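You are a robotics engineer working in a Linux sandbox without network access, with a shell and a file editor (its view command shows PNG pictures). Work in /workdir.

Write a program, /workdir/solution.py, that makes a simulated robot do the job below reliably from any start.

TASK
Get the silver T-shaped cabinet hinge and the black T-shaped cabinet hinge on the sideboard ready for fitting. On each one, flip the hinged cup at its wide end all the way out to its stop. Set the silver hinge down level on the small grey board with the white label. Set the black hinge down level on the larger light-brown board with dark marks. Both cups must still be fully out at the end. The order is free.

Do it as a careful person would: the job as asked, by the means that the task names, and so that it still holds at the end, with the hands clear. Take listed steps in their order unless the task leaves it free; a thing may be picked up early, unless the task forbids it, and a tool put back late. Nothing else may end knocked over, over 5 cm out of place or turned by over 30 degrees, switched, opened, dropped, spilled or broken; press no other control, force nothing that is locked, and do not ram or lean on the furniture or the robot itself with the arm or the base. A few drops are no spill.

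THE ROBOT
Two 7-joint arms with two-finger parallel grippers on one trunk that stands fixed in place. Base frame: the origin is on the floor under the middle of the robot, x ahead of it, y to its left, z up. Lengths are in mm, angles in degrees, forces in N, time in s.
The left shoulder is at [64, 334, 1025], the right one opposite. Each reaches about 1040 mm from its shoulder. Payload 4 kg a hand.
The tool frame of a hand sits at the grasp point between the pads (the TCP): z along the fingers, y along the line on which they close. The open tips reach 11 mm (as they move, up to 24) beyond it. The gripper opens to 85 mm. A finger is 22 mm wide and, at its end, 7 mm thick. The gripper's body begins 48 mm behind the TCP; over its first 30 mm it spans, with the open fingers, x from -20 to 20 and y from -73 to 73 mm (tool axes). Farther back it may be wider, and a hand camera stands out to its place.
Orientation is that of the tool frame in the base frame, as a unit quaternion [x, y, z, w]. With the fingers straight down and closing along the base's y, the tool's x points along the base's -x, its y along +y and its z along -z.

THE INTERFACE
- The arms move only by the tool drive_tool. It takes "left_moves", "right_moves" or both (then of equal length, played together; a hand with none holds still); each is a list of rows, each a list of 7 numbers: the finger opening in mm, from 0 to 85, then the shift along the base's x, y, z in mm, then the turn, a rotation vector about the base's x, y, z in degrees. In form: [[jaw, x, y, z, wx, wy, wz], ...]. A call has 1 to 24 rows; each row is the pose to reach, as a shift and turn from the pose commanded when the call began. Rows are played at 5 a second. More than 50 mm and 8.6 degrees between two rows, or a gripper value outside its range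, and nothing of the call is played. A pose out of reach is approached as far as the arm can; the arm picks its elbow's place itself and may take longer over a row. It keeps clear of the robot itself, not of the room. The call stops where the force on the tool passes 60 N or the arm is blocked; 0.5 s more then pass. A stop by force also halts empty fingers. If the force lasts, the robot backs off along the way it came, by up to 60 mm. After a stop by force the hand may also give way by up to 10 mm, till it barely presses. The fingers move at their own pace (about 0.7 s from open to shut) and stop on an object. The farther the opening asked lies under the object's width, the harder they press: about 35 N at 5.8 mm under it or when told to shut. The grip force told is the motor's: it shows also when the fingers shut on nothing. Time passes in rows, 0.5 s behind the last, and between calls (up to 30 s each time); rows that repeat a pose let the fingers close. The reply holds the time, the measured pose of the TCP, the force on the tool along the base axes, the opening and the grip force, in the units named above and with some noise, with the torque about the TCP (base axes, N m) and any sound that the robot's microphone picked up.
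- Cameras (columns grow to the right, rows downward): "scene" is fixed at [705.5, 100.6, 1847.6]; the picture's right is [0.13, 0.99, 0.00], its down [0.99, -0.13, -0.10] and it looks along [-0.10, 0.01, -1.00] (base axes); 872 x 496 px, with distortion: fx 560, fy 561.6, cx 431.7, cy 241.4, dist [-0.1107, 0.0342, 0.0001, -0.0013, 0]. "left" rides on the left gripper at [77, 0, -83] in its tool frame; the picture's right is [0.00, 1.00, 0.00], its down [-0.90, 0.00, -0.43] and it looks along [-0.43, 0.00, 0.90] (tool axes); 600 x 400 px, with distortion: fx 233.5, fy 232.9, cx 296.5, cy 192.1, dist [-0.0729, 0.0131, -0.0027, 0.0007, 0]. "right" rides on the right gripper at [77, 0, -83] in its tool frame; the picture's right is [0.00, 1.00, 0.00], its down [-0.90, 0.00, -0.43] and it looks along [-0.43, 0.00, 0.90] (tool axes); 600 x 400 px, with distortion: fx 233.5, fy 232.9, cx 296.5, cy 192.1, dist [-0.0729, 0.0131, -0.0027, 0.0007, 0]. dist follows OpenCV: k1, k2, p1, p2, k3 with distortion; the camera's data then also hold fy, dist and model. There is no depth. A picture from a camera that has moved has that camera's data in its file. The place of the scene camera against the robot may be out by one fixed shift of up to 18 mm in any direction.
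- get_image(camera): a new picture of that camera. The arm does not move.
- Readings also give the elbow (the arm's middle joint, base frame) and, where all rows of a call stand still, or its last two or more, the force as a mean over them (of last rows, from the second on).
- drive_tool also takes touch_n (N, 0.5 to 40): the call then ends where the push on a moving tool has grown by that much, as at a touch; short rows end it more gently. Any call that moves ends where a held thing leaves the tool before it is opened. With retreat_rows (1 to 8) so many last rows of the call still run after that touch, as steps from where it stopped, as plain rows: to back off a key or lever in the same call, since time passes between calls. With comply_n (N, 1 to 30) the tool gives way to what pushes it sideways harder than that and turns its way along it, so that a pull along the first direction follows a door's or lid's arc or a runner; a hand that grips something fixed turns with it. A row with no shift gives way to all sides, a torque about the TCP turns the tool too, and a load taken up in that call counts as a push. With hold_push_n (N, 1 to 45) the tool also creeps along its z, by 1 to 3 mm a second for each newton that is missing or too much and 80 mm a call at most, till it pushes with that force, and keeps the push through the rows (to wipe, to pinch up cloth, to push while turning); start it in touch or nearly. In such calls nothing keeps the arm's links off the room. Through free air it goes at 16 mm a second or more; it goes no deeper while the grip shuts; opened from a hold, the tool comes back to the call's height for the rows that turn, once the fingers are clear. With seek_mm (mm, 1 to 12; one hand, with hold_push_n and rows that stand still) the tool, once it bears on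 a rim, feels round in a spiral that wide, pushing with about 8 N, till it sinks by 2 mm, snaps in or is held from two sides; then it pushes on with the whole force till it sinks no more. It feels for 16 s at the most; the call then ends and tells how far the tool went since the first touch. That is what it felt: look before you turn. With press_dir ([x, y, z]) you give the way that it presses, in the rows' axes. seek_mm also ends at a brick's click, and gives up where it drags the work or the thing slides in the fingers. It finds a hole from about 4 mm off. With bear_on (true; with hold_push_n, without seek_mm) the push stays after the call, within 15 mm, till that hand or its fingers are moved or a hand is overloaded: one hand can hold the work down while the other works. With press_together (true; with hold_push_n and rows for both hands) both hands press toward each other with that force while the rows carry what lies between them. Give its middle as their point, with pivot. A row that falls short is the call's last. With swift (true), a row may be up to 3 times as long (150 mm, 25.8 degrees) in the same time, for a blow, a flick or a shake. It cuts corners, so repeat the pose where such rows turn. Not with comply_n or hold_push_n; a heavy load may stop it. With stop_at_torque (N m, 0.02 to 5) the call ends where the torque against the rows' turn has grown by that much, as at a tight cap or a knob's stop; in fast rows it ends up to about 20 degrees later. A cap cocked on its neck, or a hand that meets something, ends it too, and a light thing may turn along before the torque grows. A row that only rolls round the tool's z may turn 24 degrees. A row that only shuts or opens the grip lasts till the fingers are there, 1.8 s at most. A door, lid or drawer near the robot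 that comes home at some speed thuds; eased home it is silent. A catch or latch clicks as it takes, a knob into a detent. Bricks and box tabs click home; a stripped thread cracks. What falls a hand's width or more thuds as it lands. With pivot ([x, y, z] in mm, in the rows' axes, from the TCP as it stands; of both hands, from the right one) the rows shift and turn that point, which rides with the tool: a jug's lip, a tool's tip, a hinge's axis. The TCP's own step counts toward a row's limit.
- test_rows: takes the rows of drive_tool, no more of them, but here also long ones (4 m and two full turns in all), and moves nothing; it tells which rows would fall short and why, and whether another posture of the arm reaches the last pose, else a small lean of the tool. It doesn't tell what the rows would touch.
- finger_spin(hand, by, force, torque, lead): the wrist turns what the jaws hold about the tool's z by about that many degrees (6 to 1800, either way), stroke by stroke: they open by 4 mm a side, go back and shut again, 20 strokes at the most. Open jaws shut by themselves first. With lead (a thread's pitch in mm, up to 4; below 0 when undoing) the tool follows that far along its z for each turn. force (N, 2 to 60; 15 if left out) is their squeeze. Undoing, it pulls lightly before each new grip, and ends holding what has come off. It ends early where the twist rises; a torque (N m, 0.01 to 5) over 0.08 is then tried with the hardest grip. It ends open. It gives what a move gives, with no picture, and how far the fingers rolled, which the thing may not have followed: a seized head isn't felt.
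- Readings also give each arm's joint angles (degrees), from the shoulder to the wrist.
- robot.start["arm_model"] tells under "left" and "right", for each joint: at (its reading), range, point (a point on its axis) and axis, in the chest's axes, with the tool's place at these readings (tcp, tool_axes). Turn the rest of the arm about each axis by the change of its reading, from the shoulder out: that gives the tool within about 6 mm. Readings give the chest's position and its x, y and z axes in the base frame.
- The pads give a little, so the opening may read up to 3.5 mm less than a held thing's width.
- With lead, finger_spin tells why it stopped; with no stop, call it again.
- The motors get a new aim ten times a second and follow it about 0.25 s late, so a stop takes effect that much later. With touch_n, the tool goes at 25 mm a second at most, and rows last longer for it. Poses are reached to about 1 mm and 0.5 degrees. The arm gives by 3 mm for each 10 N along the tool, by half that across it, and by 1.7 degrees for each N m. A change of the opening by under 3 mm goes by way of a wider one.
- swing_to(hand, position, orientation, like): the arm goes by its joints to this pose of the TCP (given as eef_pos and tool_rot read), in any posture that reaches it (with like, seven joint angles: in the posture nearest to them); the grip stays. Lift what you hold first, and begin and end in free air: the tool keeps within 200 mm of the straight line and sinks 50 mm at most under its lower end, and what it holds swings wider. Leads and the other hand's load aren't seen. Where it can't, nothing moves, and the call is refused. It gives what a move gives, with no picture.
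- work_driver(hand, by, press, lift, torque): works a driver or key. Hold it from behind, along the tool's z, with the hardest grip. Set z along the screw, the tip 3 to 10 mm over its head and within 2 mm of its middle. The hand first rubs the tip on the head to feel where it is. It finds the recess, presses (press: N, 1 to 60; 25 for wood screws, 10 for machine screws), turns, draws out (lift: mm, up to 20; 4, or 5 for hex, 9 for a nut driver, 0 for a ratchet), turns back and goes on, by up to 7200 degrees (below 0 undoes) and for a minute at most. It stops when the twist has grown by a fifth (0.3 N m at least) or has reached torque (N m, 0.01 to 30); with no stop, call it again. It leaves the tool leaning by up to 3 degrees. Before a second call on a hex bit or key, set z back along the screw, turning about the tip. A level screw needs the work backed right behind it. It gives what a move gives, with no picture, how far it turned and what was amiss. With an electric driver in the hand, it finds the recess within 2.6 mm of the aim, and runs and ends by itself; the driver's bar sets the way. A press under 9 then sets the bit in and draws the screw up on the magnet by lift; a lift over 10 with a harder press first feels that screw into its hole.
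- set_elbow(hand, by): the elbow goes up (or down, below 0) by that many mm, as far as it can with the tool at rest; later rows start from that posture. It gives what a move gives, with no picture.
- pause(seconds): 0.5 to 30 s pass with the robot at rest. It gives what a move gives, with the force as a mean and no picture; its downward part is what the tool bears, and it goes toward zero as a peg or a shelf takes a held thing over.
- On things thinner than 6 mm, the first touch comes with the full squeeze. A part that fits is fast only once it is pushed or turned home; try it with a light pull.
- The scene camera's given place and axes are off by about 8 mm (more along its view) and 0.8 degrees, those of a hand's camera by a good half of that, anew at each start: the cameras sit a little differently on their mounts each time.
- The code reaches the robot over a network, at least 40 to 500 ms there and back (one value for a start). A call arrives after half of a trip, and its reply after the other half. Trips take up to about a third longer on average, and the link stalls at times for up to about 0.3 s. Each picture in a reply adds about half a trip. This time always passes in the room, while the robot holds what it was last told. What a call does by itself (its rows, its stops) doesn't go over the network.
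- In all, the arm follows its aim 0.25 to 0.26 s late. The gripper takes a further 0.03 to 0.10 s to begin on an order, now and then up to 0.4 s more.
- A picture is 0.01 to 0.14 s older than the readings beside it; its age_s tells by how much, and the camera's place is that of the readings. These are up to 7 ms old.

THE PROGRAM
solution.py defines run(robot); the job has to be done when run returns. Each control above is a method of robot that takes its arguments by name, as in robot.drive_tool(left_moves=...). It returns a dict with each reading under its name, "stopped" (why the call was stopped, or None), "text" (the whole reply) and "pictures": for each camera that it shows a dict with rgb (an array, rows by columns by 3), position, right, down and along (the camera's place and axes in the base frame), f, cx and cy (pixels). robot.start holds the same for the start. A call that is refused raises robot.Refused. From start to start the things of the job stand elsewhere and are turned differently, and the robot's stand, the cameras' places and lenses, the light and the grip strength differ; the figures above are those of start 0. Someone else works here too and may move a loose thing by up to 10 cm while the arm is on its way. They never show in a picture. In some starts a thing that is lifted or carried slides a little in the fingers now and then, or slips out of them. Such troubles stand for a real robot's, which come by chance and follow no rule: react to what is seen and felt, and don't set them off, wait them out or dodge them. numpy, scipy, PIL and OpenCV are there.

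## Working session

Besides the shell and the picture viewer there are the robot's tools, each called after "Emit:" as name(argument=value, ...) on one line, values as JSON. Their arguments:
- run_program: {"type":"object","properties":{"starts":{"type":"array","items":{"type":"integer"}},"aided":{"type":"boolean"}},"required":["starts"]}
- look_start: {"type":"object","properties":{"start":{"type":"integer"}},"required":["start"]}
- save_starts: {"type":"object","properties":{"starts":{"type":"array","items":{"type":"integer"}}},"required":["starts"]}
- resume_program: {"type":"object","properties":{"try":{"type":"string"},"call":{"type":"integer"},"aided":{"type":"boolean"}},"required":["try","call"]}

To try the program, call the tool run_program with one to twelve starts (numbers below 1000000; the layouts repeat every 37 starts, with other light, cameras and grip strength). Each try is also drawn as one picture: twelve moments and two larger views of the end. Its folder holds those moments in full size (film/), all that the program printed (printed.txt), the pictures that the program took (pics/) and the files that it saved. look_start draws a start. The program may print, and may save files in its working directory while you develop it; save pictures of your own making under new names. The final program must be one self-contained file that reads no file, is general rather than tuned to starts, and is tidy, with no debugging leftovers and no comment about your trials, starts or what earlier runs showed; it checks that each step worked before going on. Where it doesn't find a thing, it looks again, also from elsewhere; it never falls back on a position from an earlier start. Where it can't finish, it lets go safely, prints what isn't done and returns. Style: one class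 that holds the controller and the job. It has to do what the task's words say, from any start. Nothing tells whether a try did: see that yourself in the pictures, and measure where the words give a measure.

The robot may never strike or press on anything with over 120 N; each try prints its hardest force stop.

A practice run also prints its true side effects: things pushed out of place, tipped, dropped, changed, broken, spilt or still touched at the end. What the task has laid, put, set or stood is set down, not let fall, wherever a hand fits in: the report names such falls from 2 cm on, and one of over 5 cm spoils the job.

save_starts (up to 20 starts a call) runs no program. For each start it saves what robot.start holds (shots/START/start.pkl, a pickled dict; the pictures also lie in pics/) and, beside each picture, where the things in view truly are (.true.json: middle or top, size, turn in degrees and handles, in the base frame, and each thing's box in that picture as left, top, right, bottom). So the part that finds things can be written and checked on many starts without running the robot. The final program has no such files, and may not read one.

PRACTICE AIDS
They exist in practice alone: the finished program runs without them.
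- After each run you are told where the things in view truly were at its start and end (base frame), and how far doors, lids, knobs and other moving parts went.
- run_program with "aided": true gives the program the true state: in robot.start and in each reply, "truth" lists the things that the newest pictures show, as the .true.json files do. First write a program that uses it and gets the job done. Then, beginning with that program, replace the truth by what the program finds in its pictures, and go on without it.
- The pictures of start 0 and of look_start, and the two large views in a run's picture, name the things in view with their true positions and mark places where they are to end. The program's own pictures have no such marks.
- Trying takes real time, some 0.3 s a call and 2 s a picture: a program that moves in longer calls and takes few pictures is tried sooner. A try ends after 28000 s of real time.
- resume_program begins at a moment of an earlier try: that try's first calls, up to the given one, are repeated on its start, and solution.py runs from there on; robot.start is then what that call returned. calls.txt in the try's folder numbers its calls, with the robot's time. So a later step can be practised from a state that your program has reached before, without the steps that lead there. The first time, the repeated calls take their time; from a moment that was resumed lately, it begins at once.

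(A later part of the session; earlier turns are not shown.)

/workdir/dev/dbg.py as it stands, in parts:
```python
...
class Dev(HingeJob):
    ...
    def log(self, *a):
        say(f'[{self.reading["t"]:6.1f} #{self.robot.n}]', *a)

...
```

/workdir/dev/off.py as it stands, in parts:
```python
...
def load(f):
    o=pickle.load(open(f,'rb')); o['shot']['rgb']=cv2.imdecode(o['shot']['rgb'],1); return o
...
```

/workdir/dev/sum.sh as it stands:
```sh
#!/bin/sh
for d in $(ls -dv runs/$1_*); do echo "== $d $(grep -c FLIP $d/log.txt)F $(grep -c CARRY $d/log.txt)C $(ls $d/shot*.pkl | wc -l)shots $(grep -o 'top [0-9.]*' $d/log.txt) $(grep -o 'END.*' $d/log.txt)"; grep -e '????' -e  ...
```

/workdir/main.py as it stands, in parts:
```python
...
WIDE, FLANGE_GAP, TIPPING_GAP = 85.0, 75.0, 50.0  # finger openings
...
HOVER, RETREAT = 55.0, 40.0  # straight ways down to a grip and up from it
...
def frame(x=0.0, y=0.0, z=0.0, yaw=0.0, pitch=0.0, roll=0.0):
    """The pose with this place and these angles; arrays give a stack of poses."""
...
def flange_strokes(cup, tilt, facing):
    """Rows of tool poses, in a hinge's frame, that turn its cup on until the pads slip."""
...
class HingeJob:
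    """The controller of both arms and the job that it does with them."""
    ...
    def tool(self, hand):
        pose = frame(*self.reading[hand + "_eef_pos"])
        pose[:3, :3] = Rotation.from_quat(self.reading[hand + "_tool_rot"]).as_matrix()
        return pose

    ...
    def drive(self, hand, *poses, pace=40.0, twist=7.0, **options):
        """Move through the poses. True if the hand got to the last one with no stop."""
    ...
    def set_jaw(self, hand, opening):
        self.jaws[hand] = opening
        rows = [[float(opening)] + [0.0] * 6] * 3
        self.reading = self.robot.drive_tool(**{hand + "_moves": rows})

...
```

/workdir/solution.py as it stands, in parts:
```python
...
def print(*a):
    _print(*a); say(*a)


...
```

Emit:
run_program(starts=[49,48,51,52,53,56,74,75], aided=true)

```text
start 49: the program ran to its end; ended at 366 s after 176 calls; force stops 0; side effects: none; picture: runs/015_start49/film.png
truly, at the start (base frame, mm): cup hinge cup middle [536.0, 102.0, 927.0], turned to -0.0 degrees (shut 0.0, open 100.0); cup hinge middle [565.0, 57.0, 927.0], turned -58.0 degrees; board coupon middle [717.0, -83.0, 929.0], turned -58.0 degrees; cup hinge cup middle [440.0, 24.0, 927.0], turned to -0.0 degrees (shut 0.0, open 100.0); cup hinge middle [473.0, -17.0, 927.0], turned -51.0 degrees; rough beech front middle [888.0, -112.0, 930.0], turned -72.0 degrees; left case latch middle [587.0, -397.0, 934.0], turned to 100.0 degrees (shut 0.0, open 100.0)
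truly, at the end (base frame, mm): cup hinge cup middle [752.0, -93.0, 962.0], turned to 100.0 degrees (shut 0.0, open 100.0); cup hinge middle [705.0, -78.0, 945.0], turned 163.0 degrees; board coupon middle [717.0, -83.0, 929.0], turned -58.0 degrees; cup hinge cup middle [924.0, -106.0, 964.0], turned to 100.0 degrees (shut 0.0, open 100.0); cup hinge middle [875.0, -113.0, 947.0], turned -172.0 degrees; rough beech front middle [888.0, -112.0, 930.0], turned -72.0 degrees
truly, parts that move: cup hinge cup turns from 0 (shut) to 100 (open) degrees: -0 at the start, -0 to -0 on the way, -0 at the end; cup hinge cup turns from 0 (shut) to 100 (open) degrees: -0 at the start, -0 to -0 on the way, -0 at the end; left case latch turns from 0 (shut) to 100 (open) degrees: 100 at the start, 100 to 100 on the way, 100 at the end; tool case lid turns from 180 (shut) to 0 (open) degrees: -0 at the start, -0 to -0 on the way, -0 at the end; cup hinge cup turns from 0 (shut) to 100 (open) degrees: 0 at the start, 0 to 74.1 on the way, 74.1 at the end; cup hinge cup turns from 0 (shut) to 100 (open) degrees: 36.6 at the start, 36.6 to 36.6 on the way, 36.6 at the end; cup hinge cup turns from 0 (shut) to 100 (open) degrees: 36.6 at the start, 36.6 to 36.6 on the way, 36.6 at the end; cup hinge cup turns from 0 (shut) to 100 (open) degrees: 73.9 at the start, 73.9 to 74 on the way, 74 at the end

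start 48: the program ran to its end; ended at 246 s after 113 calls; force stops 0; side effects: none; picture: runs/015_start48/film.png
truly, at the start (base frame, mm): cup hinge cup middle [480.0, 334.0, 927.0], turned to -0.0 degrees (shut 0.0, open 100.0); cup hinge middle [471.0, 281.0, 927.0], turned -99.0 degrees; board coupon middle [753.0, 27.0, 929.0], turned -59.0 degrees; cup hinge cup middle [519.0, 182.0, 927.0], turned to -0.0 degrees (shut 0.0, open 100.0); cup hinge middle [531.0, 131.0, 927.0], turned -76.0 degrees; rough beech front middle [693.0, 212.0, 930.0], turned -9.0 degrees
truly, at the end (base frame, mm): cup hinge cup middle [773.0, -7.0, 962.0], turned to 100.0 degrees (shut 0.0, open 100.0); cup hinge middle [748.0, 36.0, 945.0], turned 120.0 degrees; board coupon middle [753.0, 27.0, 929.0], turned -59.0 degrees; cup hinge cup middle [668.0, 239.0, 964.0], turned to 100.0 degrees (shut 0.0, open 100.0); cup hinge middle [700.0, 201.0, 947.0], turned -50.0 degrees; rough beech front middle [693.0, 212.0, 930.0], turned -9.0 degrees
truly, parts that move: cup hinge cup turns from 0 (shut) to 100 (open) degrees: -0 at the start, -0 to -0 on the way, -0 at the end; cup hinge cup turns from 0 (shut) to 100 (open) degrees: -0 at the start, -0 to -0 on the way, -0 at the end; cup hinge cup turns from 0 (shut) to 100 (open) degrees: 0 at the start, 0 to 0 on the way, 0 at the end; cup hinge cup turns from 0 (shut) to 100 (open) degrees: 36 at the start, 36 to 36 on the way, 36 at the end; cup hinge cup turns from 0 (shut) to 100 (open) degrees: 36 at the start, 36 to 36 on the way, 36 at the end; cup hinge cup turns from 0 (shut) to 100 (open) degrees: 36 at the start, 36 to 36 on the way, 36 at the end; cup hinge cup turns from 0 (shut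) to 100 (open) degrees: 73.4 at the start, 73.4 to 73.4 on the way, 73.4 at the end; cup hinge cup turns from 0 (shut) to 100 (open) degrees: 73.6 at the start, 73.6 to 100 on the way, 100 at the end

start 51: the program ran to its end; ended at 247 s after 119 calls; force stops 0; side effects: none; picture: runs/015_start51/film.png
truly, at the start (base frame, mm): cup hinge cup middle [481.0, 123.0, 927.0], turned to -0.0 degrees (shut 0.0, open 100.0); cup hinge middle [529.0, 102.0, 927.0], turned -24.0 degrees; board coupon middle [528.0, -110.0, 929.0], turned 146.0 degrees; cup hinge cup middle [740.0, -181.0, 927.0], turned to -0.0 degrees (shut 0.0, open 100.0); cup hinge middle [699.0, -214.0, 927.0], turned -143.0 degrees; rough beech front middle [793.0, 145.0, 930.0], turned -74.0 degrees; left case latch middle [587.0, -497.0, 934.0], turned to 100.0 degrees (shut 0.0, open 100.0)
truly, at the end (base frame, mm): cup hinge cup middle [495.0, -94.0, 962.0], turned to 100.0 degrees (shut 0.0, open 100.0); cup hinge middle [536.0, -121.0, 945.0], turned -34.0 degrees; board coupon middle [528.0, -110.0, 929.0], turned 146.0 degrees; cup hinge cup middle [819.0, 169.0, 964.0], turned to 100.0 degrees (shut 0.0, open 100.0); cup hinge middle [784.0, 134.0, 947.0], turned -135.0 degrees; rough beech front middle [793.0, 145.0, 930.0], turned -74.0 degrees
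truly, parts that move: cup hinge cup turns from 0 (shut) to 100 (open) degrees: -0 at the start, -0 to -0 on the way, -0 at the end; cup hinge cup turns from 0 (shut) to 100 (open) degrees: -0 at the start, -0 to 72.9 on the way, 72.9 at the end; left case latch turns from 0 (shut) to 100 (open) degrees: 100 at the start, 100 to 100 on the way, 100 at the end; cup hinge cup turns from 0 (shut) to 100 (open) degrees: 0 at the start, 0 to 0 on the way, 0 at the end; cup hinge cup turns from 0 (shut) to 100 (open) degrees: 36 at the start, 36 to 36.2 on the way, 36.2 at the end; cup hinge cup turns from 0 (shut) to 100 (open) degrees: 36.2 at the start, 36.2 to 36.2 on the way, 36.2 at the end; cup hinge cup turns from 0 (shut) to 100 (open) degrees: 73.6 at the start, 73.6 to 73.6 on the way, 73.6 at the end; cup hinge cup turns from 0 (shut) to 100 (open) degrees: 73.7 at the start, 73.7 to 73.7 on the way, 73.7 at the end

start 52: the program ran to its end; ended at 344 s after 142 calls; force stops 0; side effects: none; picture: runs/015_start52/film.png
truly, at the start (base frame, mm): cup hinge cup middle [484.0, 207.0, 927.0], turned to -0.0 degrees (shut 0.0, open 100.0); cup hinge middle [475.0, 155.0, 927.0], turned -100.0 degrees; board coupon middle [588.0, 218.0, 929.0], turned 137.0 degrees; cup hinge cup middle [485.0, -170.0, 927.0], turned to -0.0 degrees (shut 0.0, open 100.0); cup hinge middle [535.0, -187.0, 927.0], turned -18.0 degrees; rough beech front middle [659.0, 30.0, 930.0], turned -166.0 degrees; left case latch middle [587.0, -497.0, 934.0], turned to 100.0 degrees (shut 0.0, open 100.0)
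truly, at the end (base frame, mm): cup hinge cup middle [619.0, 189.0, 962.0], turned to 100.0 degrees (shut 0.0, open 100.0); cup hinge middle [583.0, 222.0, 945.0], turned 137.0 degrees; board coupon middle [588.0, 218.0, 929.0], turned 137.0 degrees; cup hinge cup middle [623.0, 33.0, 963.0], turned to 93.9 degrees (shut 0.0, open 100.0); cup hinge middle [673.0, 28.0, 947.0], turned -6.0 degrees; rough beech front middle [659.0, 30.0, 930.0], turned -166.0 degrees
truly, parts that move: cup hinge cup turns from 0 (shut) to 100 (open) degrees: -0 at the start, -0 to -0 on the way, -0 at the end; cup hinge cup turns from 0 (shut) to 100 (open) degrees: -0 at the start, -0 to -0 on the way, -0 at the end; left case latch turns from 0 (shut) to 100 (open) degrees: 100 at the start, 100 to 100 on the way, 100 at the end; cup hinge cup turns from 0 (shut) to 100 (open) degrees: -0 at the start, -0 to -0 on the way, -0 at the end; cup hinge cup turns from 0 (shut) to 100 (open) degrees: -0 at the start, -0 to -0 on the way, -0 at the end; cup hinge cup turns from 0 (shut) to 100 (open) degrees: -0 at the start, -0 to -0 on the way, -0 at the end; cup hinge cup turns from 0 (shut) to 100 (open) degrees: 0 at the start, 0 to 73 on the way, 73 at the end; cup hinge cup turns from 0 (shut) to 100 (open) degrees: 0 at the start, 0 to 0 on the way, 0 at the end

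start 53: the program ran to its end; ended at 308 s after 146 calls; force stops 0; side effects: none; picture: runs/015_start53/film.png
truly, at the start (base frame, mm): cup hinge cup middle [573.0, 8.0, 927.0], turned to -0.0 degrees (shut 0.0, open 100.0); cup hinge middle [523.0, -8.0, 927.0], turned -162.0 degrees; board coupon middle [566.0, -258.0, 929.0], turned -133.0 degrees; cup hinge cup middle [674.0, -328.0, 927.0], turned to -0.0 degrees (shut 0.0, open 100.0); cup hinge middle [676.0, -381.0, 927.0], turned -88.0 degrees; rough beech front middle [822.0, -334.0, 930.0], turned -142.0 degrees; left case latch middle [587.0, -547.0, 934.0], turned to 100.0 degrees (shut 0.0, open 100.0); hex socket middle [760.0, -530.0, 936.0], turned -90.0 degrees
truly, at the end (base frame, mm): cup hinge cup middle [590.0, -232.0, 962.0], turned to 100.0 degrees (shut 0.0, open 100.0); cup hinge middle [556.0, -268.0, 945.0], turned -133.0 degrees; board coupon middle [566.0, -258.0, 929.0], turned -133.0 degrees; cup hinge cup middle [859.0, -335.0, 964.0], turned to 100.0 degrees (shut 0.0, open 100.0); cup hinge middle [810.0, -333.0, 947.0], turned 178.0 degrees; rough beech front middle [822.0, -334.0, 930.0], turned -142.0 degrees
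truly, parts that move: cup hinge cup turns from 0 (shut) to 100 (open) degrees: -0 at the start, -0 to -0 on the way, -0 at the end; cup hinge cup turns from 0 (shut) to 100 (open) degrees: -0 at the start, -0 to -0 on the way, -0 at the end; left case latch turns from 0 (shut) to 100 (open) degrees: 100 at the start, 100 to 100 on the way, 100 at the end; right case latch turns from 0 (shut) to 100 (open) degrees: 100 at the start, 100 to 100 on the way, 100 at the end; cup hinge cup turns from 0 (shut) to 100 (open) degrees: -0 at the start, -0 to -0 on the way, -0 at the end; cup hinge cup turns from 0 (shut) to 100 (open) degrees: 0 at the start, 0 to 0 on the way, -0 at the end; cup hinge cup turns from 0 (shut) to 100 (open) degrees: 0 at the start, 0 to 0 on the way, 0 at the end; cup hinge cup turns from 0 (shut) to 100 (open) degrees: 35.1 at the start, 35.1 to 35.1 on the way, 35.1 at the end

start 56: the program ran to its end; ended at 300 s after 133 calls; force stops 0; side effects: none; picture: runs/015_start56/film.png
truly, at the start (base frame, mm): cup hinge cup middle [528.0, 331.0, 927.0], turned to -0.0 degrees (shut 0.0, open 100.0); cup hinge middle [549.0, 283.0, 927.0], turned -67.0 degrees; board coupon middle [530.0, 127.0, 929.0], turned -70.0 degrees; cup hinge cup middle [618.0, -72.0, 927.0], turned to -0.0 degrees (shut 0.0, open 100.0); cup hinge middle [568.0, -91.0, 927.0], turned -159.0 degrees; rough beech front middle [837.0, 74.0, 930.0], turned -30.0 degrees
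truly, at the end (base frame, mm): cup hinge cup middle [518.0, 161.0, 962.0], turned to 100.0 degrees (shut 0.0, open 100.0); cup hinge middle [534.0, 115.0, 945.0], turned -70.0 degrees; board coupon middle [530.0, 127.0, 929.0], turned -70.0 degrees; cup hinge cup middle [868.0, 93.0, 964.0], turned to 100.0 degrees (shut 0.0, open 100.0); cup hinge middle [826.0, 68.0, 947.0], turned -149.0 degrees; rough beech front middle [837.0, 74.0, 930.0], turned -30.0 degrees
truly, parts that move: cup hinge cup turns from 0 (shut) to 100 (open) degrees: -0 at the start, -0 to -0 on the way, -0 at the end; cup hinge cup turns from 0 (shut) to 100 (open) degrees: -0 at the start, -0 to -0 on the way, -0 at the end; cup hinge cup turns from 0 (shut) to 100 (open) degrees: 0 at the start, 0 to 100 on the way, 100 at the end; cup hinge cup turns from 0 (shut) to 100 (open) degrees: 36.7 at the start, 36.7 to 36.8 on the way, 36.8 at the end; cup hinge cup turns from 0 (shut) to 100 (open) degrees: 36.7 at the start, 36.7 to 36.7 on the way, 36.7 at the end; cup hinge cup turns from 0 (shut) to 100 (open) degrees: 73.4 at the start, 73.4 to 73.4 on the way, 73.4 at the end; cup hinge cup turns from 0 (shut) to 100 (open) degrees: 73.5 at the start, 73.5 to 73.5 on the way, 73.5 at the end; cup hinge cup turns from 0 (shut) to 100 (open) degrees: 100 at the start, 100 to 100 on the way, 100 at the end

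start 74: the program ran to its end; ended at 324 s after 135 calls; force stops 0; side effects: none; picture: runs/015_start74/film.png
truly, at the start (base frame, mm): cup hinge cup middle [508.0, 210.0, 927.0], turned to -0.0 degrees (shut 0.0, open 100.0); cup hinge middle [558.0, 193.0, 927.0], turned -19.0 degrees; board coupon middle [663.0, 57.0, 929.0], turned -49.0 degrees; cup hinge cup middle [650.0, -53.0, 927.0], turned to -0.0 degrees (shut 0.0, open 100.0); cup hinge middle [681.0, -96.0, 927.0], turned -55.0 degrees; rough beech front middle [785.0, 295.0, 930.0], turned -37.0 degrees
truly, at the end (base frame, mm): cup hinge cup middle [641.0, 83.0, 962.0], turned to 100.0 degrees (shut 0.0, open 100.0); cup hinge middle [674.0, 45.0, 945.0], turned -49.0 degrees; board coupon middle [663.0, 57.0, 929.0], turned -49.0 degrees; cup hinge cup middle [816.0, 273.0, 964.0], turned to 97.1 degrees (shut 0.0, open 100.0); cup hinge middle [776.0, 303.0, 947.0], turned 143.0 degrees; rough beech front middle [785.0, 295.0, 930.0], turned -37.0 degrees
truly, parts that move: cup hinge cup turns from 0 (shut) to 100 (open) degrees: -0 at the start, -0 to -0 on the way, -0 at the end; cup hinge cup turns from 0 (shut) to 100 (open) degrees: -0 at the start, -0 to -0 on the way, -0 at the end; left case latch turns from 0 (shut) to 100 (open) degrees: 100 at the start, 100 to 100 on the way, 100 at the end; cup hinge cup turns from 0 (shut) to 100 (open) degrees: -0 at the start, -0 to -0 on the way, -0 at the end; cup hinge cup turns from 0 (shut) to 100 (open) degrees: 35.3 at the start, 35.3 to 35.3 on the way, 35.3 at the end; cup hinge cup turns from 0 (shut) to 100 (open) degrees: 35.5 at the start, 35.5 to 35.5 on the way, 35.5 at the end; cup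 hinge cup turns from 0 (shut) to 100 (open) degrees: 35.6 at the start, 35.6 to 35.6 on the way, 35.6 at the end; cup hinge cup turns from 0 (shut) to 100 (open) degrees: 35.6 at the start, 35.6 to 35.6 on the way, 35.6 at the end

start 75: the program ran to its end; ended at 263 s after 132 calls; force stops 0; side effects: none; picture: runs/015_start75/film.png
truly, at the start (base frame, mm): cup hinge cup middle [487.0, 149.0, 927.0], turned to -0.0 degrees (shut 0.0, open 100.0); cup hinge middle [451.0, 111.0, 927.0], turned -134.0 degrees; board coupon middle [601.0, -165.0, 929.0], turned -5.0 degrees; cup hinge cup middle [455.0, -107.0, 927.0], turned to -0.0 degrees (shut 0.0, open 100.0); cup hinge middle [465.0, -159.0, 927.0], turned -79.0 degrees; rough beech front middle [847.0, -190.0, 930.0], turned 8.0 degrees
truly, at the end (base frame, mm): cup hinge cup middle [568.0, -148.0, 962.0], turned to 100.0 degrees (shut 0.0, open 100.0); cup hinge middle [612.0, -169.0, 945.0], turned -26.0 degrees; board coupon middle [601.0, -165.0, 929.0], turned -5.0 degrees; cup hinge cup middle [881.0, -171.0, 964.0], turned to 100.0 degrees (shut 0.0, open 100.0); cup hinge middle [837.0, -193.0, 947.0], turned -153.0 degrees; rough beech front middle [847.0, -190.0, 930.0], turned 8.0 degrees
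truly, parts that move: cup hinge cup turns from 0 (shut) to 100 (open) degrees: -0 at the start, -0 to -0 on the way, -0 at the end; cup hinge cup turns from 0 (shut) to 100 (open) degrees: -0 at the start, -0 to -0 on the way, -0 at the end; left case latch turns from 0 (shut) to 100 (open) degrees: 100 at the start, 100 to 100 on the way, 100 at the end; tool case lid turns from 180 (shut) to 0 (open) degrees: -0 at the start, -0 to -0 on the way, -0 at the end; cup hinge cup turns from 0 (shut) to 100 (open) degrees: 0 at the start, 0 to 0 on the way, 0 at the end; cup hinge cup turns from 0 (shut) to 100 (open) degrees: 0.3 at the start, 0.3 to 0.3 on the way, 0.3 at the end; cup hinge cup turns from 0 (shut) to 100 (open) degrees: 35.1 at the start, 35.1 to 35.1 on the way, 35.1 at the end; cup hinge cup turns from 0 (shut) to 100 (open) degrees: 35.1 at the start, 35.1 to 35.1 on the way, 35.1 at the end
```

```bash
cd /workdir; for s in 52 74; do echo == $s; tail -n +9 runs/015_start$s/log.txt | cut -c1-190; done
```

```text
== 52
[  91.2 #28]   shot7 black hinge: [ 523.5 -182.7  921.   -18.     0. ] 0.66 v1.0 wide 1.00 v1.0  err [0.7 0.5 1. ] -0.0 cup 0
[  91.2 #28] top 921.0 shift [-20.9  -1.7   0. ] {'left': array([-1.9,  0.1,  4. , -0.2, -0. , -0.1]), 'right': array([ 0.1,  3. , -1.6,  0.1, -0. , -0.1])}
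[  91.2 #28] CARRY silver hinge right to [ 519.1  -81.7  921.  -222.2] tilt 15 w 17 gap 42 cost 4 turn -123 [ 34.   37.1 -37.5  54.1  17.2  80.2  17.5]
[ 110.5 #33]   shot8 silver hinge: [477.2 167.3 921.  -99.7   0. ] 0.99 v1.0   err [ 0.5 -0.   1. ] 0.3 cup 0
[ 117.1 #36]     grasp True 16.8 38.5 off [ 0.1 -0.2  0.7] None
[ 128.8 #40]     set down: off [ 0.4 -1.1  0.8] [-0.3, -0.4, 0.5] 16.8 stopped in row 10
[ 134.1 #45]   shot9 silver hinge: [519.6 -81.7 921.  137.8   0. ] 0.95 v1.0   err [1.5 0.  1. ] -0.2 cup 0
[ 134.1 #45] FLIP silver hinge right -30 1 [  2.8  29.7 -41.8  66.8   9.3  91.5  97.2]
[ 148.9 #51]   shot10 silver hinge: [520.2 -82.  921.  137.7   0. ] 0.98 v1.0   err [ 0.8 -0.2  1. ] -0.3 cup 0
[ 177.4 #68]   shot11 silver hinge: [521.6 -80.2 921.  136.1 100. ] 0.94 v1.0   err [-0.3 -0.   1. ] 0.1 cup 0
[ 177.4 #68] CARRY silver hinge left to [588.1 218.1 939.  137.2] tilt 15 w 17 gap 42 cost 4 turn 1 [46.  25.3  0.4 67.4  0.3 72.3 -1.8]
[ 196.8 #75]   shot12 silver hinge: [518.6 -77.6 921.  136.3  90.5] 0.91 v1.0   err [3.7 0.2 1. ] 0.3 cup -10
[ 203.3 #78]     grasp True 16.7 39.1 off [-2.   1.5  0.9] None
[ 209.4 #81]   shot13 grey board: [588.8 217.5 921.  137.3   0. ] 0.88 v0.7   err [-1.  -0.2  1. ] 0.3 cup 0
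[ 214.3 #83]     set down: off [0.2 0.3 1. ] [-0.4, 1.3, 0.6] 16.7 stopped in row 14
[ 219.8 #88]   shot14 grey board: [588.7 217.3 921.  137.1   0. ] 0.99 v1.0   err [-1.  0.  1.] 0.1 cup 0
[ 219.8 #88]   shot14 silver hinge: [593.1 213.1 939.  138.   98.3] 0.75 v1.0 wide 0.87 v1.0  err [-0.4 -0.4  1. ] 1.0 cup -2
[ 219.8 #88] FLIP black hinge right -20 1 [ 19.8  16.1  -0.1  79.2   0.   84.8 -37.9]
[ 251.1 #95]   shot15 black hinge: [ 524.  -183.4  921.   -18.3    0. ] 0.94 v1.0   err [1.4 0.  1. ] -0.3 cup 0
[ 280.2 #112]   shot16 black hinge: [ 523.1 -183.4  921.   -18.8   96.9] 0.95 v1.0   err [-0.7  0.2  1. ] 0.2 cup 3
[ 280.2 #112] CARRY black hinge right to [659.6  29.6 941.   -6.2] tilt 30 w 17 gap 42 cost 8 turn 13 [ 43.4   2.6   6.6 103.2  28.3  59.4 -67.1]
[ 289.2 #118]   shot17 black hinge: [ 523.2 -183.2  921.   -19.1   92.8] 0.97 v1.0   err [-0.7  0.3  1. ] -0.1 cup -1
[ 296.1 #121]     grasp True 17.1 38.6 off [1.1 1.3 0.2] None
[ 301.9 #124]   shot18 brown board: [657.9  30.4 921.   13.7   0. ] 1.00 v0.5   err [ 1.  -0.7  1. ] -0.3 cup 0
[ 307.1 #126]     set down: off [-0.7  0.4  0.3] [-0.3, 0.3, -0.1] 16.7 stopped in row 13
[ 313.0 #131]   shot19 brown board: [658.   29.8 921.   13.7   0. ] 1.00 v0.9   err [ 1.  -0.1  1. ] -0.3 cup 0
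[ 313.0 #131]   shot19 black hinge: [660.1  29.6 941.   -5.9  92.3] 0.93 v1.0   err [-0.   0.3  1. ] 0.1 cup -2
[ 327.2 #137]   shot20 silver hinge: [592.8 213.3 939.  137.3 100. ] 0.80 v1.0 wide 0.81 v1.0  err [-0.1 -0.3  1. ] 0.3 cup 0
[ 337.3 #141]   shot21 black hinge: [659.7  29.6 941.   -6.   96.1] 0.99 v1.0   err [-0.4  0.2  1. ] 0.0 cup 2
[ 343.5 #142] END real 507 cpu 82
== 74
[  74.5 #20] top 921.3 shift [ 3.5 11.6  0. ] {'left': array([ 4.9, -0.7, -7.7, -0.6,  0.1,  0.1]), 'right': array([ 0.7,  1.9,  8.7,  0.2, -0.6, -0.2])}
[  74.5 #20] FLIP silver hinge left -20 1 [17.1 18.5  0.  75.7 -0.  85.8  1.5]
[  90.6 #26]   shot6 silver hinge: [547.4 196.7 921.3 -18.4   0. ] 0.94 v1.0   err [ 1.8 -0.   1.3] 0.6 cup 0
[ 124.1 #43]   shot7 silver hinge: [543.8 197.4 921.3 -15.7 100. ] 0.95 v1.0   err [1.3 0.2 1.3] 0.3 cup 0
[ 124.1 #43] CARRY silver hinge left to [664.1  57.  939.3 -49. ] tilt 15 w 17 gap 42 cost 4 turn -33 [17.4  7.4 -0.1 92.1  0.5 65.5 -2. ]
[ 135.1 #49]   shot8 silver hinge: [542.9 197.5 921.3 -15.7 100. ] 1.00 v1.0   err [0.4 0.  1.3] 0.3 cup 0
[ 142.5 #52]     grasp True 16.8 20.6 off [-2.   0.6 -0.1] None
[ 148.4 #55]   shot9 grey board: [663.3  56.4 921.3 131.    0. ] 1.00 v0.6   err [ 0.7 -0.1  1.3] -0.0 cup 0
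[ 154.4 #57]     set down: off [-0.6 -0.1 -0.3] [0.3, 0.0, 0.7] 16.8 stopped in row 13
[ 161.3 #62]   shot10 grey board: [664.   56.5 921.3 130.9   0. ] 1.00 v0.9   err [1.  0.4 1.3] -0.1 cup 0
[ 161.3 #62]   shot10 silver hinge: [666.5  54.7 939.3 -48.8 100. ] 0.91 v1.0   err [0.8 0.7 1.3] 0.2 cup 0
[ 161.3 #62] CARRY black hinge right to [523.5 -68.4 921.3 108.9] tilt 30 w 17 gap 42 cost 8 turn 164 [ 42.1  41.5   9.4  45.   23.9  93.6 -88.6]
[ 181.7 #69]   shot11 black hinge: [672.7 -84.8 921.3 -55.1   0. ] 0.97 v1.0   err [-0.9 -0.3  1.3] -0.1 cup 0
[ 189.2 #72]     grasp True 17.0 20.4 off [ 1.8 -0.1  1.8] None
[ 203.9 #76]     set down: off [0.2 0.4 2.1] [0.0, -0.2, 0.5] 17.0 stopped in row 12
[ 210.1 #81]   shot12 black hinge: [523.9 -69.3 921.3 109.3   0. ] 0.99 v1.0   err [-1.2 -0.3  1.3] 0.3 cup 0
[ 210.1 #81] FLIP black hinge right -20 1 [ 10.9  27.8 -38.6  67.6  16.9  90.   63.2]
[ 219.8 #87]   shot13 black hinge: [523.7 -69.  921.3 109.2   0. ] 0.98 v1.0   err [-0.8 -0.2  1.3] 0.2 cup 0
[ 254.9 #104]   shot14 black hinge: [524.8 -71.6 921.3 108.6  99.8] 0.99 v1.0   err [-1.1  0.9  1.3] -0.4 cup 3
[ 254.9 #104] CARRY black hinge left to [786.4 294.8 941.3 143.7] tilt 30 w 17 gap 42 cost 8 turn 35 [ 30.3  18.3  -7.2  83.9 -17.7  54.   42.1]
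[ 273.9 #111]   shot15 black hinge: [525.5 -71.3 921.3 108.8  99.8] 0.96 v1.0   err [-1.   0.1  1.3] -0.2 cup 3
[ 281.7 #114]     grasp True 17.1 20.2 off [-1.4 -1.4  0.2] None
[ 291.1 #118]   shot16 brown board: [785.  295.2 921.3 143.7   0. ] 1.00 v0.6   err [-0.1  0.2  1.3] 0.7 cup 0
[ 297.3 #120]     set down: off [-0.9 -1.3  0.9] [-0.9, -0.7, 2.1] 16.7 stopped in row 14
[ 303.9 #125]   shot17 brown board: [786.7 294.4 921.3 143.6   0. ] 1.00 v0.9   err [1.7 0.5 1.3] 0.6 cup 0
[ 303.9 #125]   shot17 black hinge: [788.1 294.9 941.3 143.6 100. ] 0.96 v1.0   err [-1.5 -0.8  1.3] 0.6 cup 3
[ 312.5 #130]   shot18 silver hinge: [666.7  55.4 939.3 -48.8  96.7] 0.91 v1.0   err [0.3 1.3 1.3] 0.2 cup -3
[ 317.7 #134]   shot19 black hinge: [788.5 295.1 941.3 143.7  99.1] 0.99 v1.0   err [-1.7 -1.2  1.3] 0.7 cup 2
[ 323.4 #135] END real 458 cpu 43
```

```bash
cd /workdir; sh dev/sum.sh 015 170; ls runs/015_start52 | head -40
```

```text
== runs/015_start48 2F 2C 17shots top 920.4 END real 363 cpu 44
== runs/015_start49 2F 5C 26shots top 921.1 END real 533 cpu 67
== runs/015_start51 2F 2C 18shots top 920.2 END real 376 cpu 47
[ 126.1 #52]   shot9 grey board: [ 538.2 -117.9  920.2  149.     0. ] 0.60 v0.9 wide 0.79 v0.8  err [-12.9   0.9   0.2] 3.0 cup 0 ???? true [ 528. -110.  920.  146.    0.
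== runs/015_start52 2F 3C 21shots top 921.0 END real 507 cpu 82
== runs/015_start53 3F 3C 22shots top 919.7 END real 450 cpu 54
[  82.0 #30]     grasp False 75.2 0.6 off [-0.3  0.9  8.4] stopped in row 12
== runs/015_start56 2F 3C 20shots top 920.4 END real 436 cpu 49
[ 224.4 #98]     grasp False 0.2 35.5 off [0.3 2.3 0.3] None
== runs/015_start74 2F 3C 19shots top 921.3 END real 458 cpu 43
== runs/015_start75 3F 2C 20shots top 920.5 END real 400 cpu 49
[  90.1 #31]     grasp False 75.3 0.0 off [-0.  -0.6  7.8] stopped in row 12
calls.txt
film
film.png
log.txt
pics
printed.txt
shot01.pkl
shot02.pkl
shot03.pkl
shot04.pkl
shot05.pkl
shot06.pkl
shot07.pkl
shot08.pkl
shot09.pkl
shot10.pkl
shot11.pkl
shot12.pkl
shot13.pkl
shot14.pkl
shot15.pkl
shot16.pkl
shot17.pkl
shot18.pkl
shot19.pkl
shot20.pkl
shot21.pkl
solution.py
```

```bash
cd /workdir; ls runs/015_start52/pics | wc -l; ls runs/015_start52/pics | sed -n 1,12p; sed -n 94,114p runs/015_start52/calls.txt | cut -c1-330; ls runs/015_start52/film
```

```text
48
000_left.json
000_left.png
000_right.json
000_right.png
000_scene.json
000_scene.png
005_scene.json
005_scene.png
010_left.json
010_left.png
015_left.json
015_left.png
94 251.1 s pause
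95 251.2 s get_image
96 252.9 s drive_tool
97 256.0 s drive_tool
98 257.6 s drive_tool
99 259.9 s drive_tool
100 261.3 s drive_tool
101 263.1 s drive_tool
102 264.8 s drive_tool
103 267.0 s drive_tool
104 268.5 s drive_tool
105 270.4 s drive_tool
106 272.5 s drive_tool
107 274.8 s drive_tool
108 276.4 s drive_tool
109 277.7 s drive_tool
110 279.1 s drive_tool
111 280.2 s pause
112 280.4 s get_image
113 284.1 s drive_tool
114 286.6 s swing_to
00_0s.png
01_16s.png
02_49s.png
03_78s.png
04_108s.png
05_123s.png
06_156s.png
07_174s.png
08_209s.png
09_267s.png
10_301s.png
11_344s.png
```

```bash
cd /workdir; ls dev; cat > dev/flipdbg.py <<'E'


import pickle
np.set_printoptions(precision=1, suppress=True, linewidth=200)
def run(robot):
    o = pickle.load(open('/workdir/runs/RUN/SHOT.pkl', 'rb'))
    st = pickle.load(open('/workdir/shots/0/start.pkl', 'rb'))
    class R:
        start = st; Refused = robot.Refused
        def __getattr__(s, n): return getattr(robot, n)
    j = HingeJob(R()); j.reading = robot.pause(seconds=0.5)
    hand = HAND
    def tell(tag):
        r = j.reading
        t = robot.get_image(camera=hand)['truth']
        t = [x for x in t if x['name'].startswith('cup hinge') and np.linalg.norm(np.array(x['centre'][:2]) - STATE[:2]) < 80]
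        print(tag, 'gap %.1f F %.0f' % (r[hand + '_finger_gap'], r[hand + '_grasp_force']), r[hand + '_contact_force'], r[hand + '_moment'],
              [(x['centre'], x.get('now'), x.get('tilt'), x.get('yaw')) for x in t])
    base = frame(*STATE[:6])
    strokes = base @ flange_strokes(STATE[6], TILT, FACING)
    j.jaws[hand] = FLANGE_GAP
    j.drive(hand, frame(z=HOVER) @ strokes[0, 0])
    for number, stroke in enumerate(strokes):
        if number:
            j.set_jaw(hand, FLANGE_GAP); tell('open')
        j.drive(hand, stroke[0], pace=5, touch_n=5); tell('at')
        j.set_jaw(hand, 0); tell('shut')
        if number == len(strokes) - 1 and FINE:
            for k in range(1, 9, 2):
                j.drive(hand, *stroke[k:k + 2]); tell(' row %d' % (k + 1))
        else:
            j.drive(hand, *stroke[1:]); tell('turned')
    j.set_jaw(hand, FLANGE_GAP); tell('open')
    j.drive(hand, frame(z=RETREAT) @ j.tool(hand), pace=20); tell('up')
E
( cat main.py; echo "STATE=np.array([524.0,-183.4,921.0,-18.3,0,0,0]); HAND='right'; TILT=-20; FACING=1; FINE=False"; sed 's/RUN/015_start52/; s/SHOT/shot15/' dev/flipdbg.py ) > solution.py
```

```text
base.py
dbg.py
e1.py
ed.py
ev.py
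geo.py
kin.py
main_v1.py
main_v2.py
main_v3.py
main_v4.py
mask.py
mk.sh
mont.py
off.py
show.py
sum.sh
t1.py
t10.py
t11.py
t12.py
t13.py
t14.py
t15.py
t16.py
t17.py
t18.py
t19.py
t2.py
t20.py
t21.py
t22.py
t23.py
t3.py
t30.py
t4.py
t5.py
t6.py
t7.py
t8.py
t9.py
unused.py
vis.py
```

Emit:
resume_program(try="015_start52", call=95, aided=true)

```text
start 52: the program ran to its end; ended at 280 s after 28 calls; force stops 0; side effects: none; picture: runs/016_start52/film.png
truly, at the start (base frame, mm): cup hinge cup middle [484.0, 207.0, 927.0], turned to -0.0 degrees (shut 0.0, open 100.0); cup hinge middle [475.0, 155.0, 927.0], turned -100.0 degrees; board coupon middle [588.0, 218.0, 929.0], turned 137.0 degrees; cup hinge cup middle [485.0, -170.0, 927.0], turned to -0.0 degrees (shut 0.0, open 100.0); cup hinge middle [535.0, -187.0, 927.0], turned -18.0 degrees; rough beech front middle [659.0, 30.0, 930.0], turned -166.0 degrees; left case latch middle [587.0, -497.0, 934.0], turned to 100.0 degrees (shut 0.0, open 100.0)
truly, at the end (base frame, mm): cup hinge cup middle [620.0, 189.0, 962.0], turned to 100.0 degrees (shut 0.0, open 100.0); cup hinge middle [584.0, 222.0, 945.0], turned 137.0 degrees; board coupon middle [588.0, 218.0, 929.0], turned 137.0 degrees; cup hinge cup middle [488.0, -171.0, 944.0], turned to 100.0 degrees (shut 0.0, open 100.0); cup hinge middle [535.0, -186.0, 927.0], turned -18.0 degrees; rough beech front middle [659.0, 30.0, 930.0], turned -166.0 degrees
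truly, parts that move: cup hinge cup turns from 0 (shut) to 100 (open) degrees: -0 at the start, -0 to -0 on the way, -0 at the end; cup hinge cup turns from 0 (shut) to 100 (open) degrees: -0 at the start, -0 to 100 on the way, 100 at the end; left case latch turns from 0 (shut) to 100 (open) degrees: 100 at the start, 100 to 100 on the way, 100 at the end; cup hinge cup turns from 0 (shut) to 100 (open) degrees: 0 at the start, 0 to 0 on the way, 0 at the end; cup hinge cup turns from 0 (shut) to 100 (open) degrees: -0 at the start, -0 to -0 on the way, -0 at the end; cup hinge cup turns from 0 (shut) to 100 (open) degrees: -0 at the start, -0 to -0 on the way, -0 at the end; cup hinge cup turns from 0 (shut) to 100 (open) degrees: -0 at the start, -0 to -0 on the way, -0 at the end; cup hinge cup turns from 0 (shut) to 100 (open) degrees: 0 at the start, 0 to 73.3 on the way, 73.3 at the end
at gap 75.4 F 0 [-0.1, -0.7, 0.0] [0.01, -0.02, 0.03] [([485.0, -170.0, 927.0], -0.0, None, None), ([535.0, -187.0, 927.0], None, 0, -18.0)]
shut gap 61.9 F 39 [0.1, 0.3, -0.1] [-0.01, -0.01, -0.02] [([485.0, -169.0, 927.0], 0.0, None, None), ([535.0, -186.0, 928.0], None, 0, -19.0)]
turned gap 61.9 F 39 [0.5, -0.5, 0.2] [-0.07, -0.06, -0.03] [([482.0, -168.0, 937.0], 35.8, None, None), ([534.0, -186.0, 929.0], None, 2, -19.0)]
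open gap 74.8 F 0 [0.5, 0.3, -0.9] [-0.03, -0.01, -0.06] [([482.0, -168.0, 936.0], 35.8, None, None), ([534.0, -186.0, 928.0], None, 1, -19.0)]
at gap 74.8 F 0 [-0.1, -0.9, -0.1] [0.0, 0.01, 0.02] [([482.0, -168.0, 936.0], 35.8, None, None), ([534.0, -186.0, 928.0], None, 1, -19.0)]
shut gap 62.1 F 38 [-0.1, 0.3, -0.1] [0.0, 0.0, -0.01] [([482.0, -169.0, 936.0], 35.8, None, None), ([534.0, -187.0, 928.0], None, 1, -19.0)]
turned gap 62.1 F 39 [-1.1, -0.1, 0.1] [-0.01, -0.09, -0.01] [([484.0, -171.0, 944.0], 72.8, None, None), ([534.0, -187.0, 929.0], None, 2, -18.0)]
open gap 76.0 F 0 [0.0, -0.6, 0.8] [-0.01, 0.0, -0.03] [([483.0, -171.0, 940.0], 72.8, None, None), ([534.0, -188.0, 927.0], None, 0, -18.0)]
at gap 76.0 F 0 [0.0, 0.5, 0.1] [0.0, -0.01, -0.01] [([483.0, -171.0, 940.0], 72.8, None, None), ([534.0, -188.0, 927.0], None, 0, -18.0)]
shut gap 62.0 F 38 [0.5, -0.1, -0.1] [0.01, 0.0, 0.0] [([484.0, -170.0, 940.0], 72.8, None, None), ([535.0, -187.0, 928.0], None, 0, -18.0)]
turned gap 62.0 F 39 [0.6, -0.5, 1.9] [-0.05, -0.22, 0.0] [([489.0, -171.0, 948.0], 100.0, None, None), ([535.0, -186.0, 929.0], None, 3, -18.0)]
open gap 75.6 F 0 [0.0, -0.9, -0.4] [0.0, 0.0, -0.03] [([488.0, -171.0, 944.0], 100.0, None, None), ([535.0, -186.0, 927.0], None, 0, -18.0)]
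up gap 75.6 F 0 [0.0, -0.8, -0.3] [-0.01, 0.02, 0.02] [([488.0, -171.0, 944.0], 100.0, None, None), ([535.0, -186.0, 927.0], None, 0, -18.0)]
```

```bash
cd /workdir; cat > solution.py <<'E'
import numpy as np
def run(robot):
    hand='right'
    def tell(tag, r):
        t = robot.get_image(camera=hand)['truth']
        t = [x for x in t if x['name'].startswith('cup hinge') and np.linalg.norm(np.array(x['centre'][:2]) - (524,-183)) < 80]
        print(tag, r[hand+'_eef_pos'], 'gap %.1f F %.0f' % (r[hand + '_finger_gap'], r[hand + '_grasp_force']), r[hand + '_contact_force'], r[hand + '_moment'],
              [(x['centre'], x.get('now'), x.get('tilt'), x.get('yaw')) for x in t])
    tell('start', robot.start)
    tell('open', robot.drive_tool(right_moves=[[75,0,0,0,0,0,0]]*3))
    tell('up', robot.drive_tool(right_moves=[[75,0,0,z,0,0,0] for z in (13,26,40)]))
E
```

```text
(no output)
```

Emit:
resume_program(try="015_start52", call=107, aided=true)

```text
start 52: the program ran to its end; ended at 276 s after 5 calls; force stops 0; side effects: none; picture: runs/017_start52/film.png
truly, at the start (base frame, mm): cup hinge cup middle [484.0, 207.0, 927.0], turned to -0.0 degrees (shut 0.0, open 100.0); cup hinge middle [475.0, 155.0, 927.0], turned -100.0 degrees; board coupon middle [588.0, 218.0, 929.0], turned 137.0 degrees; cup hinge cup middle [485.0, -170.0, 927.0], turned to -0.0 degrees (shut 0.0, open 100.0); cup hinge middle [535.0, -187.0, 927.0], turned -18.0 degrees; rough beech front middle [659.0, 30.0, 930.0], turned -166.0 degrees; left case latch middle [587.0, -497.0, 934.0], turned to 100.0 degrees (shut 0.0, open 100.0)
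truly, at the end (base frame, mm): cup hinge cup middle [620.0, 189.0, 962.0], turned to 100.0 degrees (shut 0.0, open 100.0); cup hinge middle [584.0, 222.0, 945.0], turned 137.0 degrees; board coupon middle [588.0, 218.0, 929.0], turned 137.0 degrees; cup hinge cup middle [489.0, -171.0, 944.0], turned to 100.0 degrees (shut 0.0, open 100.0); cup hinge middle [535.0, -187.0, 927.0], turned -19.0 degrees; rough beech front middle [659.0, 30.0, 930.0], turned -166.0 degrees
truly, parts that move: cup hinge cup turns from 0 (shut) to 100 (open) degrees: -0 at the start, -0 to -0 on the way, -0 at the end; cup hinge cup turns from 0 (shut) to 100 (open) degrees: -0 at the start, -0 to -0 on the way, -0 at the end; left case latch turns from 0 (shut) to 100 (open) degrees: 100 at the start, 100 to 100 on the way, 100 at the end; cup hinge cup turns from 0 (shut) to 100 (open) degrees: 100 at the start, 100 to 100 on the way, 100 at the end; cup hinge cup turns from 0 (shut) to 100 (open) degrees: -0 at the start, -0 to 100 on the way, 100 at the end; cup hinge cup turns from 0 (shut) to 100 (open) degrees: 36.2 at the start, 36.2 to 36.5 on the way, 36.5 at the end; cup hinge cup turns from 0 (shut) to 100 (open) degrees: 36.4 at the start, 36.4 to 36.4 on the way, 36.4 at the end; cup hinge cup turns from 0 (shut) to 100 (open) degrees: 74.8 at the start, 74.8 to 74.8 on the way, 74.8 at the end
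start [501.2, -175.8, 952.9] gap 62.1 F 38 [0.7, 0.0, 0.6] [-0.01, -0.05, -0.02] [([489.0, -172.0, 944.0], 100.0, None, None), ([536.0, -188.0, 928.0], None, 0, -19.0)]
open [500.9, -175.7, 953.4] gap 75.3 F 0 [0.3, -1.2, 0.2] [-0.04, 0.0, 0.0] [([489.0, -171.0, 944.0], 100.0, None, None), ([535.0, -187.0, 927.0], None, 0, -19.0)]
up [500.6, -175.5, 993.7] gap 75.3 F 0 [-0.3, 0.7, 0.4] [0.0, -0.02, 0.0] [([489.0, -171.0, 944.0], 100.0, None, None), ([535.0, -187.0, 927.0], None, 0, -19.0)]
```

```bash
cd /workdir; for f in dev/main_v2.py dev/main_v3.py; do echo "--- $f"; grep -n "def flange_strokes" -A 9 $f; grep -n "def flange_grip" -A 6 $f; grep -n "OVERTURN, " $f; done; grep -n "    def flip" -A 28 dev/main_v3.py; python3 - <<'E'
import pickle,glob,re,numpy as np
# true cup angle at first look after each completed flip
out=[]
for lg in sorted(glob.glob('/workdir/runs/0*/log.txt')):
    L=open(lg).read().split('\n'); d=lg[:-8]
    last=sorted(glob.glob(d+'/shot*.pkl'))
    if not last: continue
    vals={}
    for f in last:
        t=pickle.load(open(f,'rb'))['truth']
        for n in ('silver hinge','black hinge'):
            if n in t and not np.isnan(t[n][6]) and t[n][6]>60:
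                v=round(float(t[n][6]),1); vals.setdefault(n[0],[])
                if not vals[n[0]] or vals[n[0]][-1]!=v: vals[n[0]].append(v)
    if any(v!=[100.0] for v in vals.values()): print(d[14:],vals)
    out.append(1)
print(len(out))
E
```

```text
--- dev/main_v2.py
205:def flange_strokes(cup, tilt, facing):
206-    """Rows of tool poses, in a hinge's frame, that turn its cup on until the pads slip."""
207-    cup = min(cup, CUP_STOP - 10)
208-    count = int(np.ceil((CUP_STOP + OVERTURN - cup) / LONGEST_STROKE))
209-    sweep, share = (CUP_STOP + OVERTURN - cup) / count, np.linspace(0, 1, 9)
210-    stroke = frame(z=2 * share) @ about_pivot(sweep * share)
211-    return np.array([stroke @ flange_grip(cup + sweep * n, 12, tilt, facing) for n in range(count)])
212-
213-
214-def rays(view, points):
189:def flange_grip(cup, depth, tilt, facing):
190-    """The tool pose, in a hinge's frame, that holds the ends of its flange."""
191-    middle, lean = moved(about_pivot(cup), FLANGE_MIDDLE)[0], np.radians(tilt)
192-    depth = min(depth, (middle[2] - TIP_CLEARANCE - 11 * abs(np.sin(lean))) / np.cos(lean))
193-    return frame(*middle) @ astride(tilt, facing) @ frame(z=depth - tip_reach(FLANGE_WIDTH))
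194-
195-
34:CUP_STOP, OVERTURN, LONGEST_STROKE = 100.0, 15.0, 40.0
--- dev/main_v3.py
218:def flange_strokes(cup, tilt, facing):
219-    """Rows of tool poses, in a hinge's frame, that turn its cup on until the pads slip."""
220-    cup = min(cup, CUP_STOP - 10)
221-    count = int(np.ceil((CUP_STOP + OVERTURN - cup) / LONGEST_STROKE))
222-    sweep, share = (CUP_STOP + OVERTURN - cup) / count, np.linspace(0, 1, 9)
223-    stroke = frame(z=2 * share) @ about_pivot(sweep * share)
224-    return np.array([stroke @ flange_grip(cup + sweep * n, 12, tilt, facing) for n in range(count)])
225-
226-
227-def rays(view, points):
192:def flange_grip(cup, depth, tilt, facing):
193-    """The tool pose, in a hinge's frame, that holds the ends of its flange."""
194-    middle, lean = moved(about_pivot(cup), FLANGE_MIDDLE)[0], np.radians(tilt)
195-    depth = min(depth, (middle[2] - TIP_CLEARANCE - 11 * abs(np.sin(lean))) / np.cos(lean))
196-    return frame(*middle) @ astride(tilt, facing) @ frame(z=depth - tip_reach(FLANGE_WIDTH))
197-
198-
35:CUP_STOP, OVERTURN, LONGEST_STROKE = 100.0, 15.0, 40.0
1118:    def flip(self, hinge, plan):
1119-        if not self.approach(hinge, plan):
1120-            return
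1121-        self.jolted.discard(hinge)
1122-        hand, state = plan.hand, self.things[hinge]
1123-        base = frame(*state[:6])
1124-        strokes = base @ flange_strokes(state[6], plan.tilt, plan.facing)
1125-        self.jaws[hand] = FLANGE_GAP
1126-        self.drive(hand, frame(z=HOVER) @ strokes[0, 0])
1127-        for number, stroke in enumerate(strokes):
1128-            if number:
1129-                self.set_jaw(hand, FLANGE_GAP)
1130-            if not self.grasp(plan, stroke[0], FLANGE_WIDTH):
1131-                break
1132-            if not (self.drive(hand, *stroke[1:]) and self.grips(hand, FLANGE_WIDTH)):
1133-                self.failures.add((hand, plan.key))
1134-                break
1135-            state[6] += (CUP_STOP - state[6]) / (len(strokes) - number)
1136-        else:
1137-            self.at_stop.add(hinge)
1138-        self.withdraw(hand, FLANGE_GAP, plan.path[-1], hinge)
1139-        if self.things[hinge][6] < CUP_STOP - 10:
1140-            self.at_stop.discard(hinge)
1141-
1142-    def tip(self, hinge, plan):
1143-        planned = self.things[hinge]
1144-        if not self.approach(hinge, plan):
1145-            return
1146-        change = frame(*self.things[hinge][:4]) @ np.linalg.inv(frame(*planned[:4]))
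011_start13 {'s': [98.0], 'b': [100.0, 99.7]}
011_start14 {'s': [100.0, 99.0, 98.9], 'b': [100.0, 99.5, 99.7]}
011_start15 {'s': [100.0, 98.9, 98.4, 98.3], 'b': [100.0, 99.1, 99.0, 98.9]}
011_start16 {'s': [100.0], 'b': [100.0, 99.5]}
011_start17 {'s': [100.0, 99.6], 'b': [100.0, 99.9, 99.1, 99.0]}
011_start18 {'s': [100.0, 99.8, 100.0], 'b': [100.0, 99.5]}
012_start13 {'s': [100.0, 98.8], 'b': [100.0, 99.7]}
012_start14 {'s': [100.0, 99.8], 'b': [100.0, 99.5, 99.4, 99.3, 99.2, 99.3, 99.2, 99.5]}
012_start15 {'s': [100.0], 'b': [100.0, 99.3, 98.3]}
012_start16 {'s': [100.0, 98.5, 98.4, 99.2], 'b': [100.0, 99.2]}
012_start19 {'s': [100.0, 98.9, 98.8, 99.0], 'b': [100.0, 99.8]}
012_start38 {'s': [100.0, 99.5, 99.3], 'b': [100.0, 99.8]}
012_start39 {'s': [100.0, 99.9, 100.0], 'b': [100.0, 99.6, 99.3, 99.2]}
012_start40 {'s': [100.0, 99.2, 97.7, 100.0], 'b': [100.0, 99.6, 98.9]}
013_start41 {'s': [100.0, 99.1, 100.0], 'b': [96.7, 100.0]}
013_start42 {'s': [100.0], 'b': [100.0, 99.9]}
013_start43 {'s': [100.0, 98.6, 100.0], 'b': [100.0, 99.6]}
013_start44 {'s': [100.0], 'b': [100.0, 99.8]}
013_start45 {'s': [100.0], 'b': [100.0, 99.6]}
013_start46 {'s': [100.0, 98.6, 100.0], 'b': [100.0, 99.9, 99.8]}
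013_start47 {'s': [100.0, 99.1, 99.0, 100.0]}
013_start55 {'s': [100.0, 99.9], 'b': [100.0, 99.6]}
014_start40 {'s': [100.0, 99.9, 100.0], 'b': [100.0, 99.9, 100.0]}
014_start47 {'s': [100.0, 99.9, 100.0], 'b': [100.0, 99.4]}
014_start50 {'s': [100.0, 99.9, 100.0], 'b': [100.0, 99.9]}
014_start54 {'s': [100.0, 99.5, 100.0], 'b': [100.0, 99.9, 100.0]}
015_start52 {'s': [100.0], 'b': [93.9]}
015_start74 {'s': [100.0], 'b': [97.1]}
42
```

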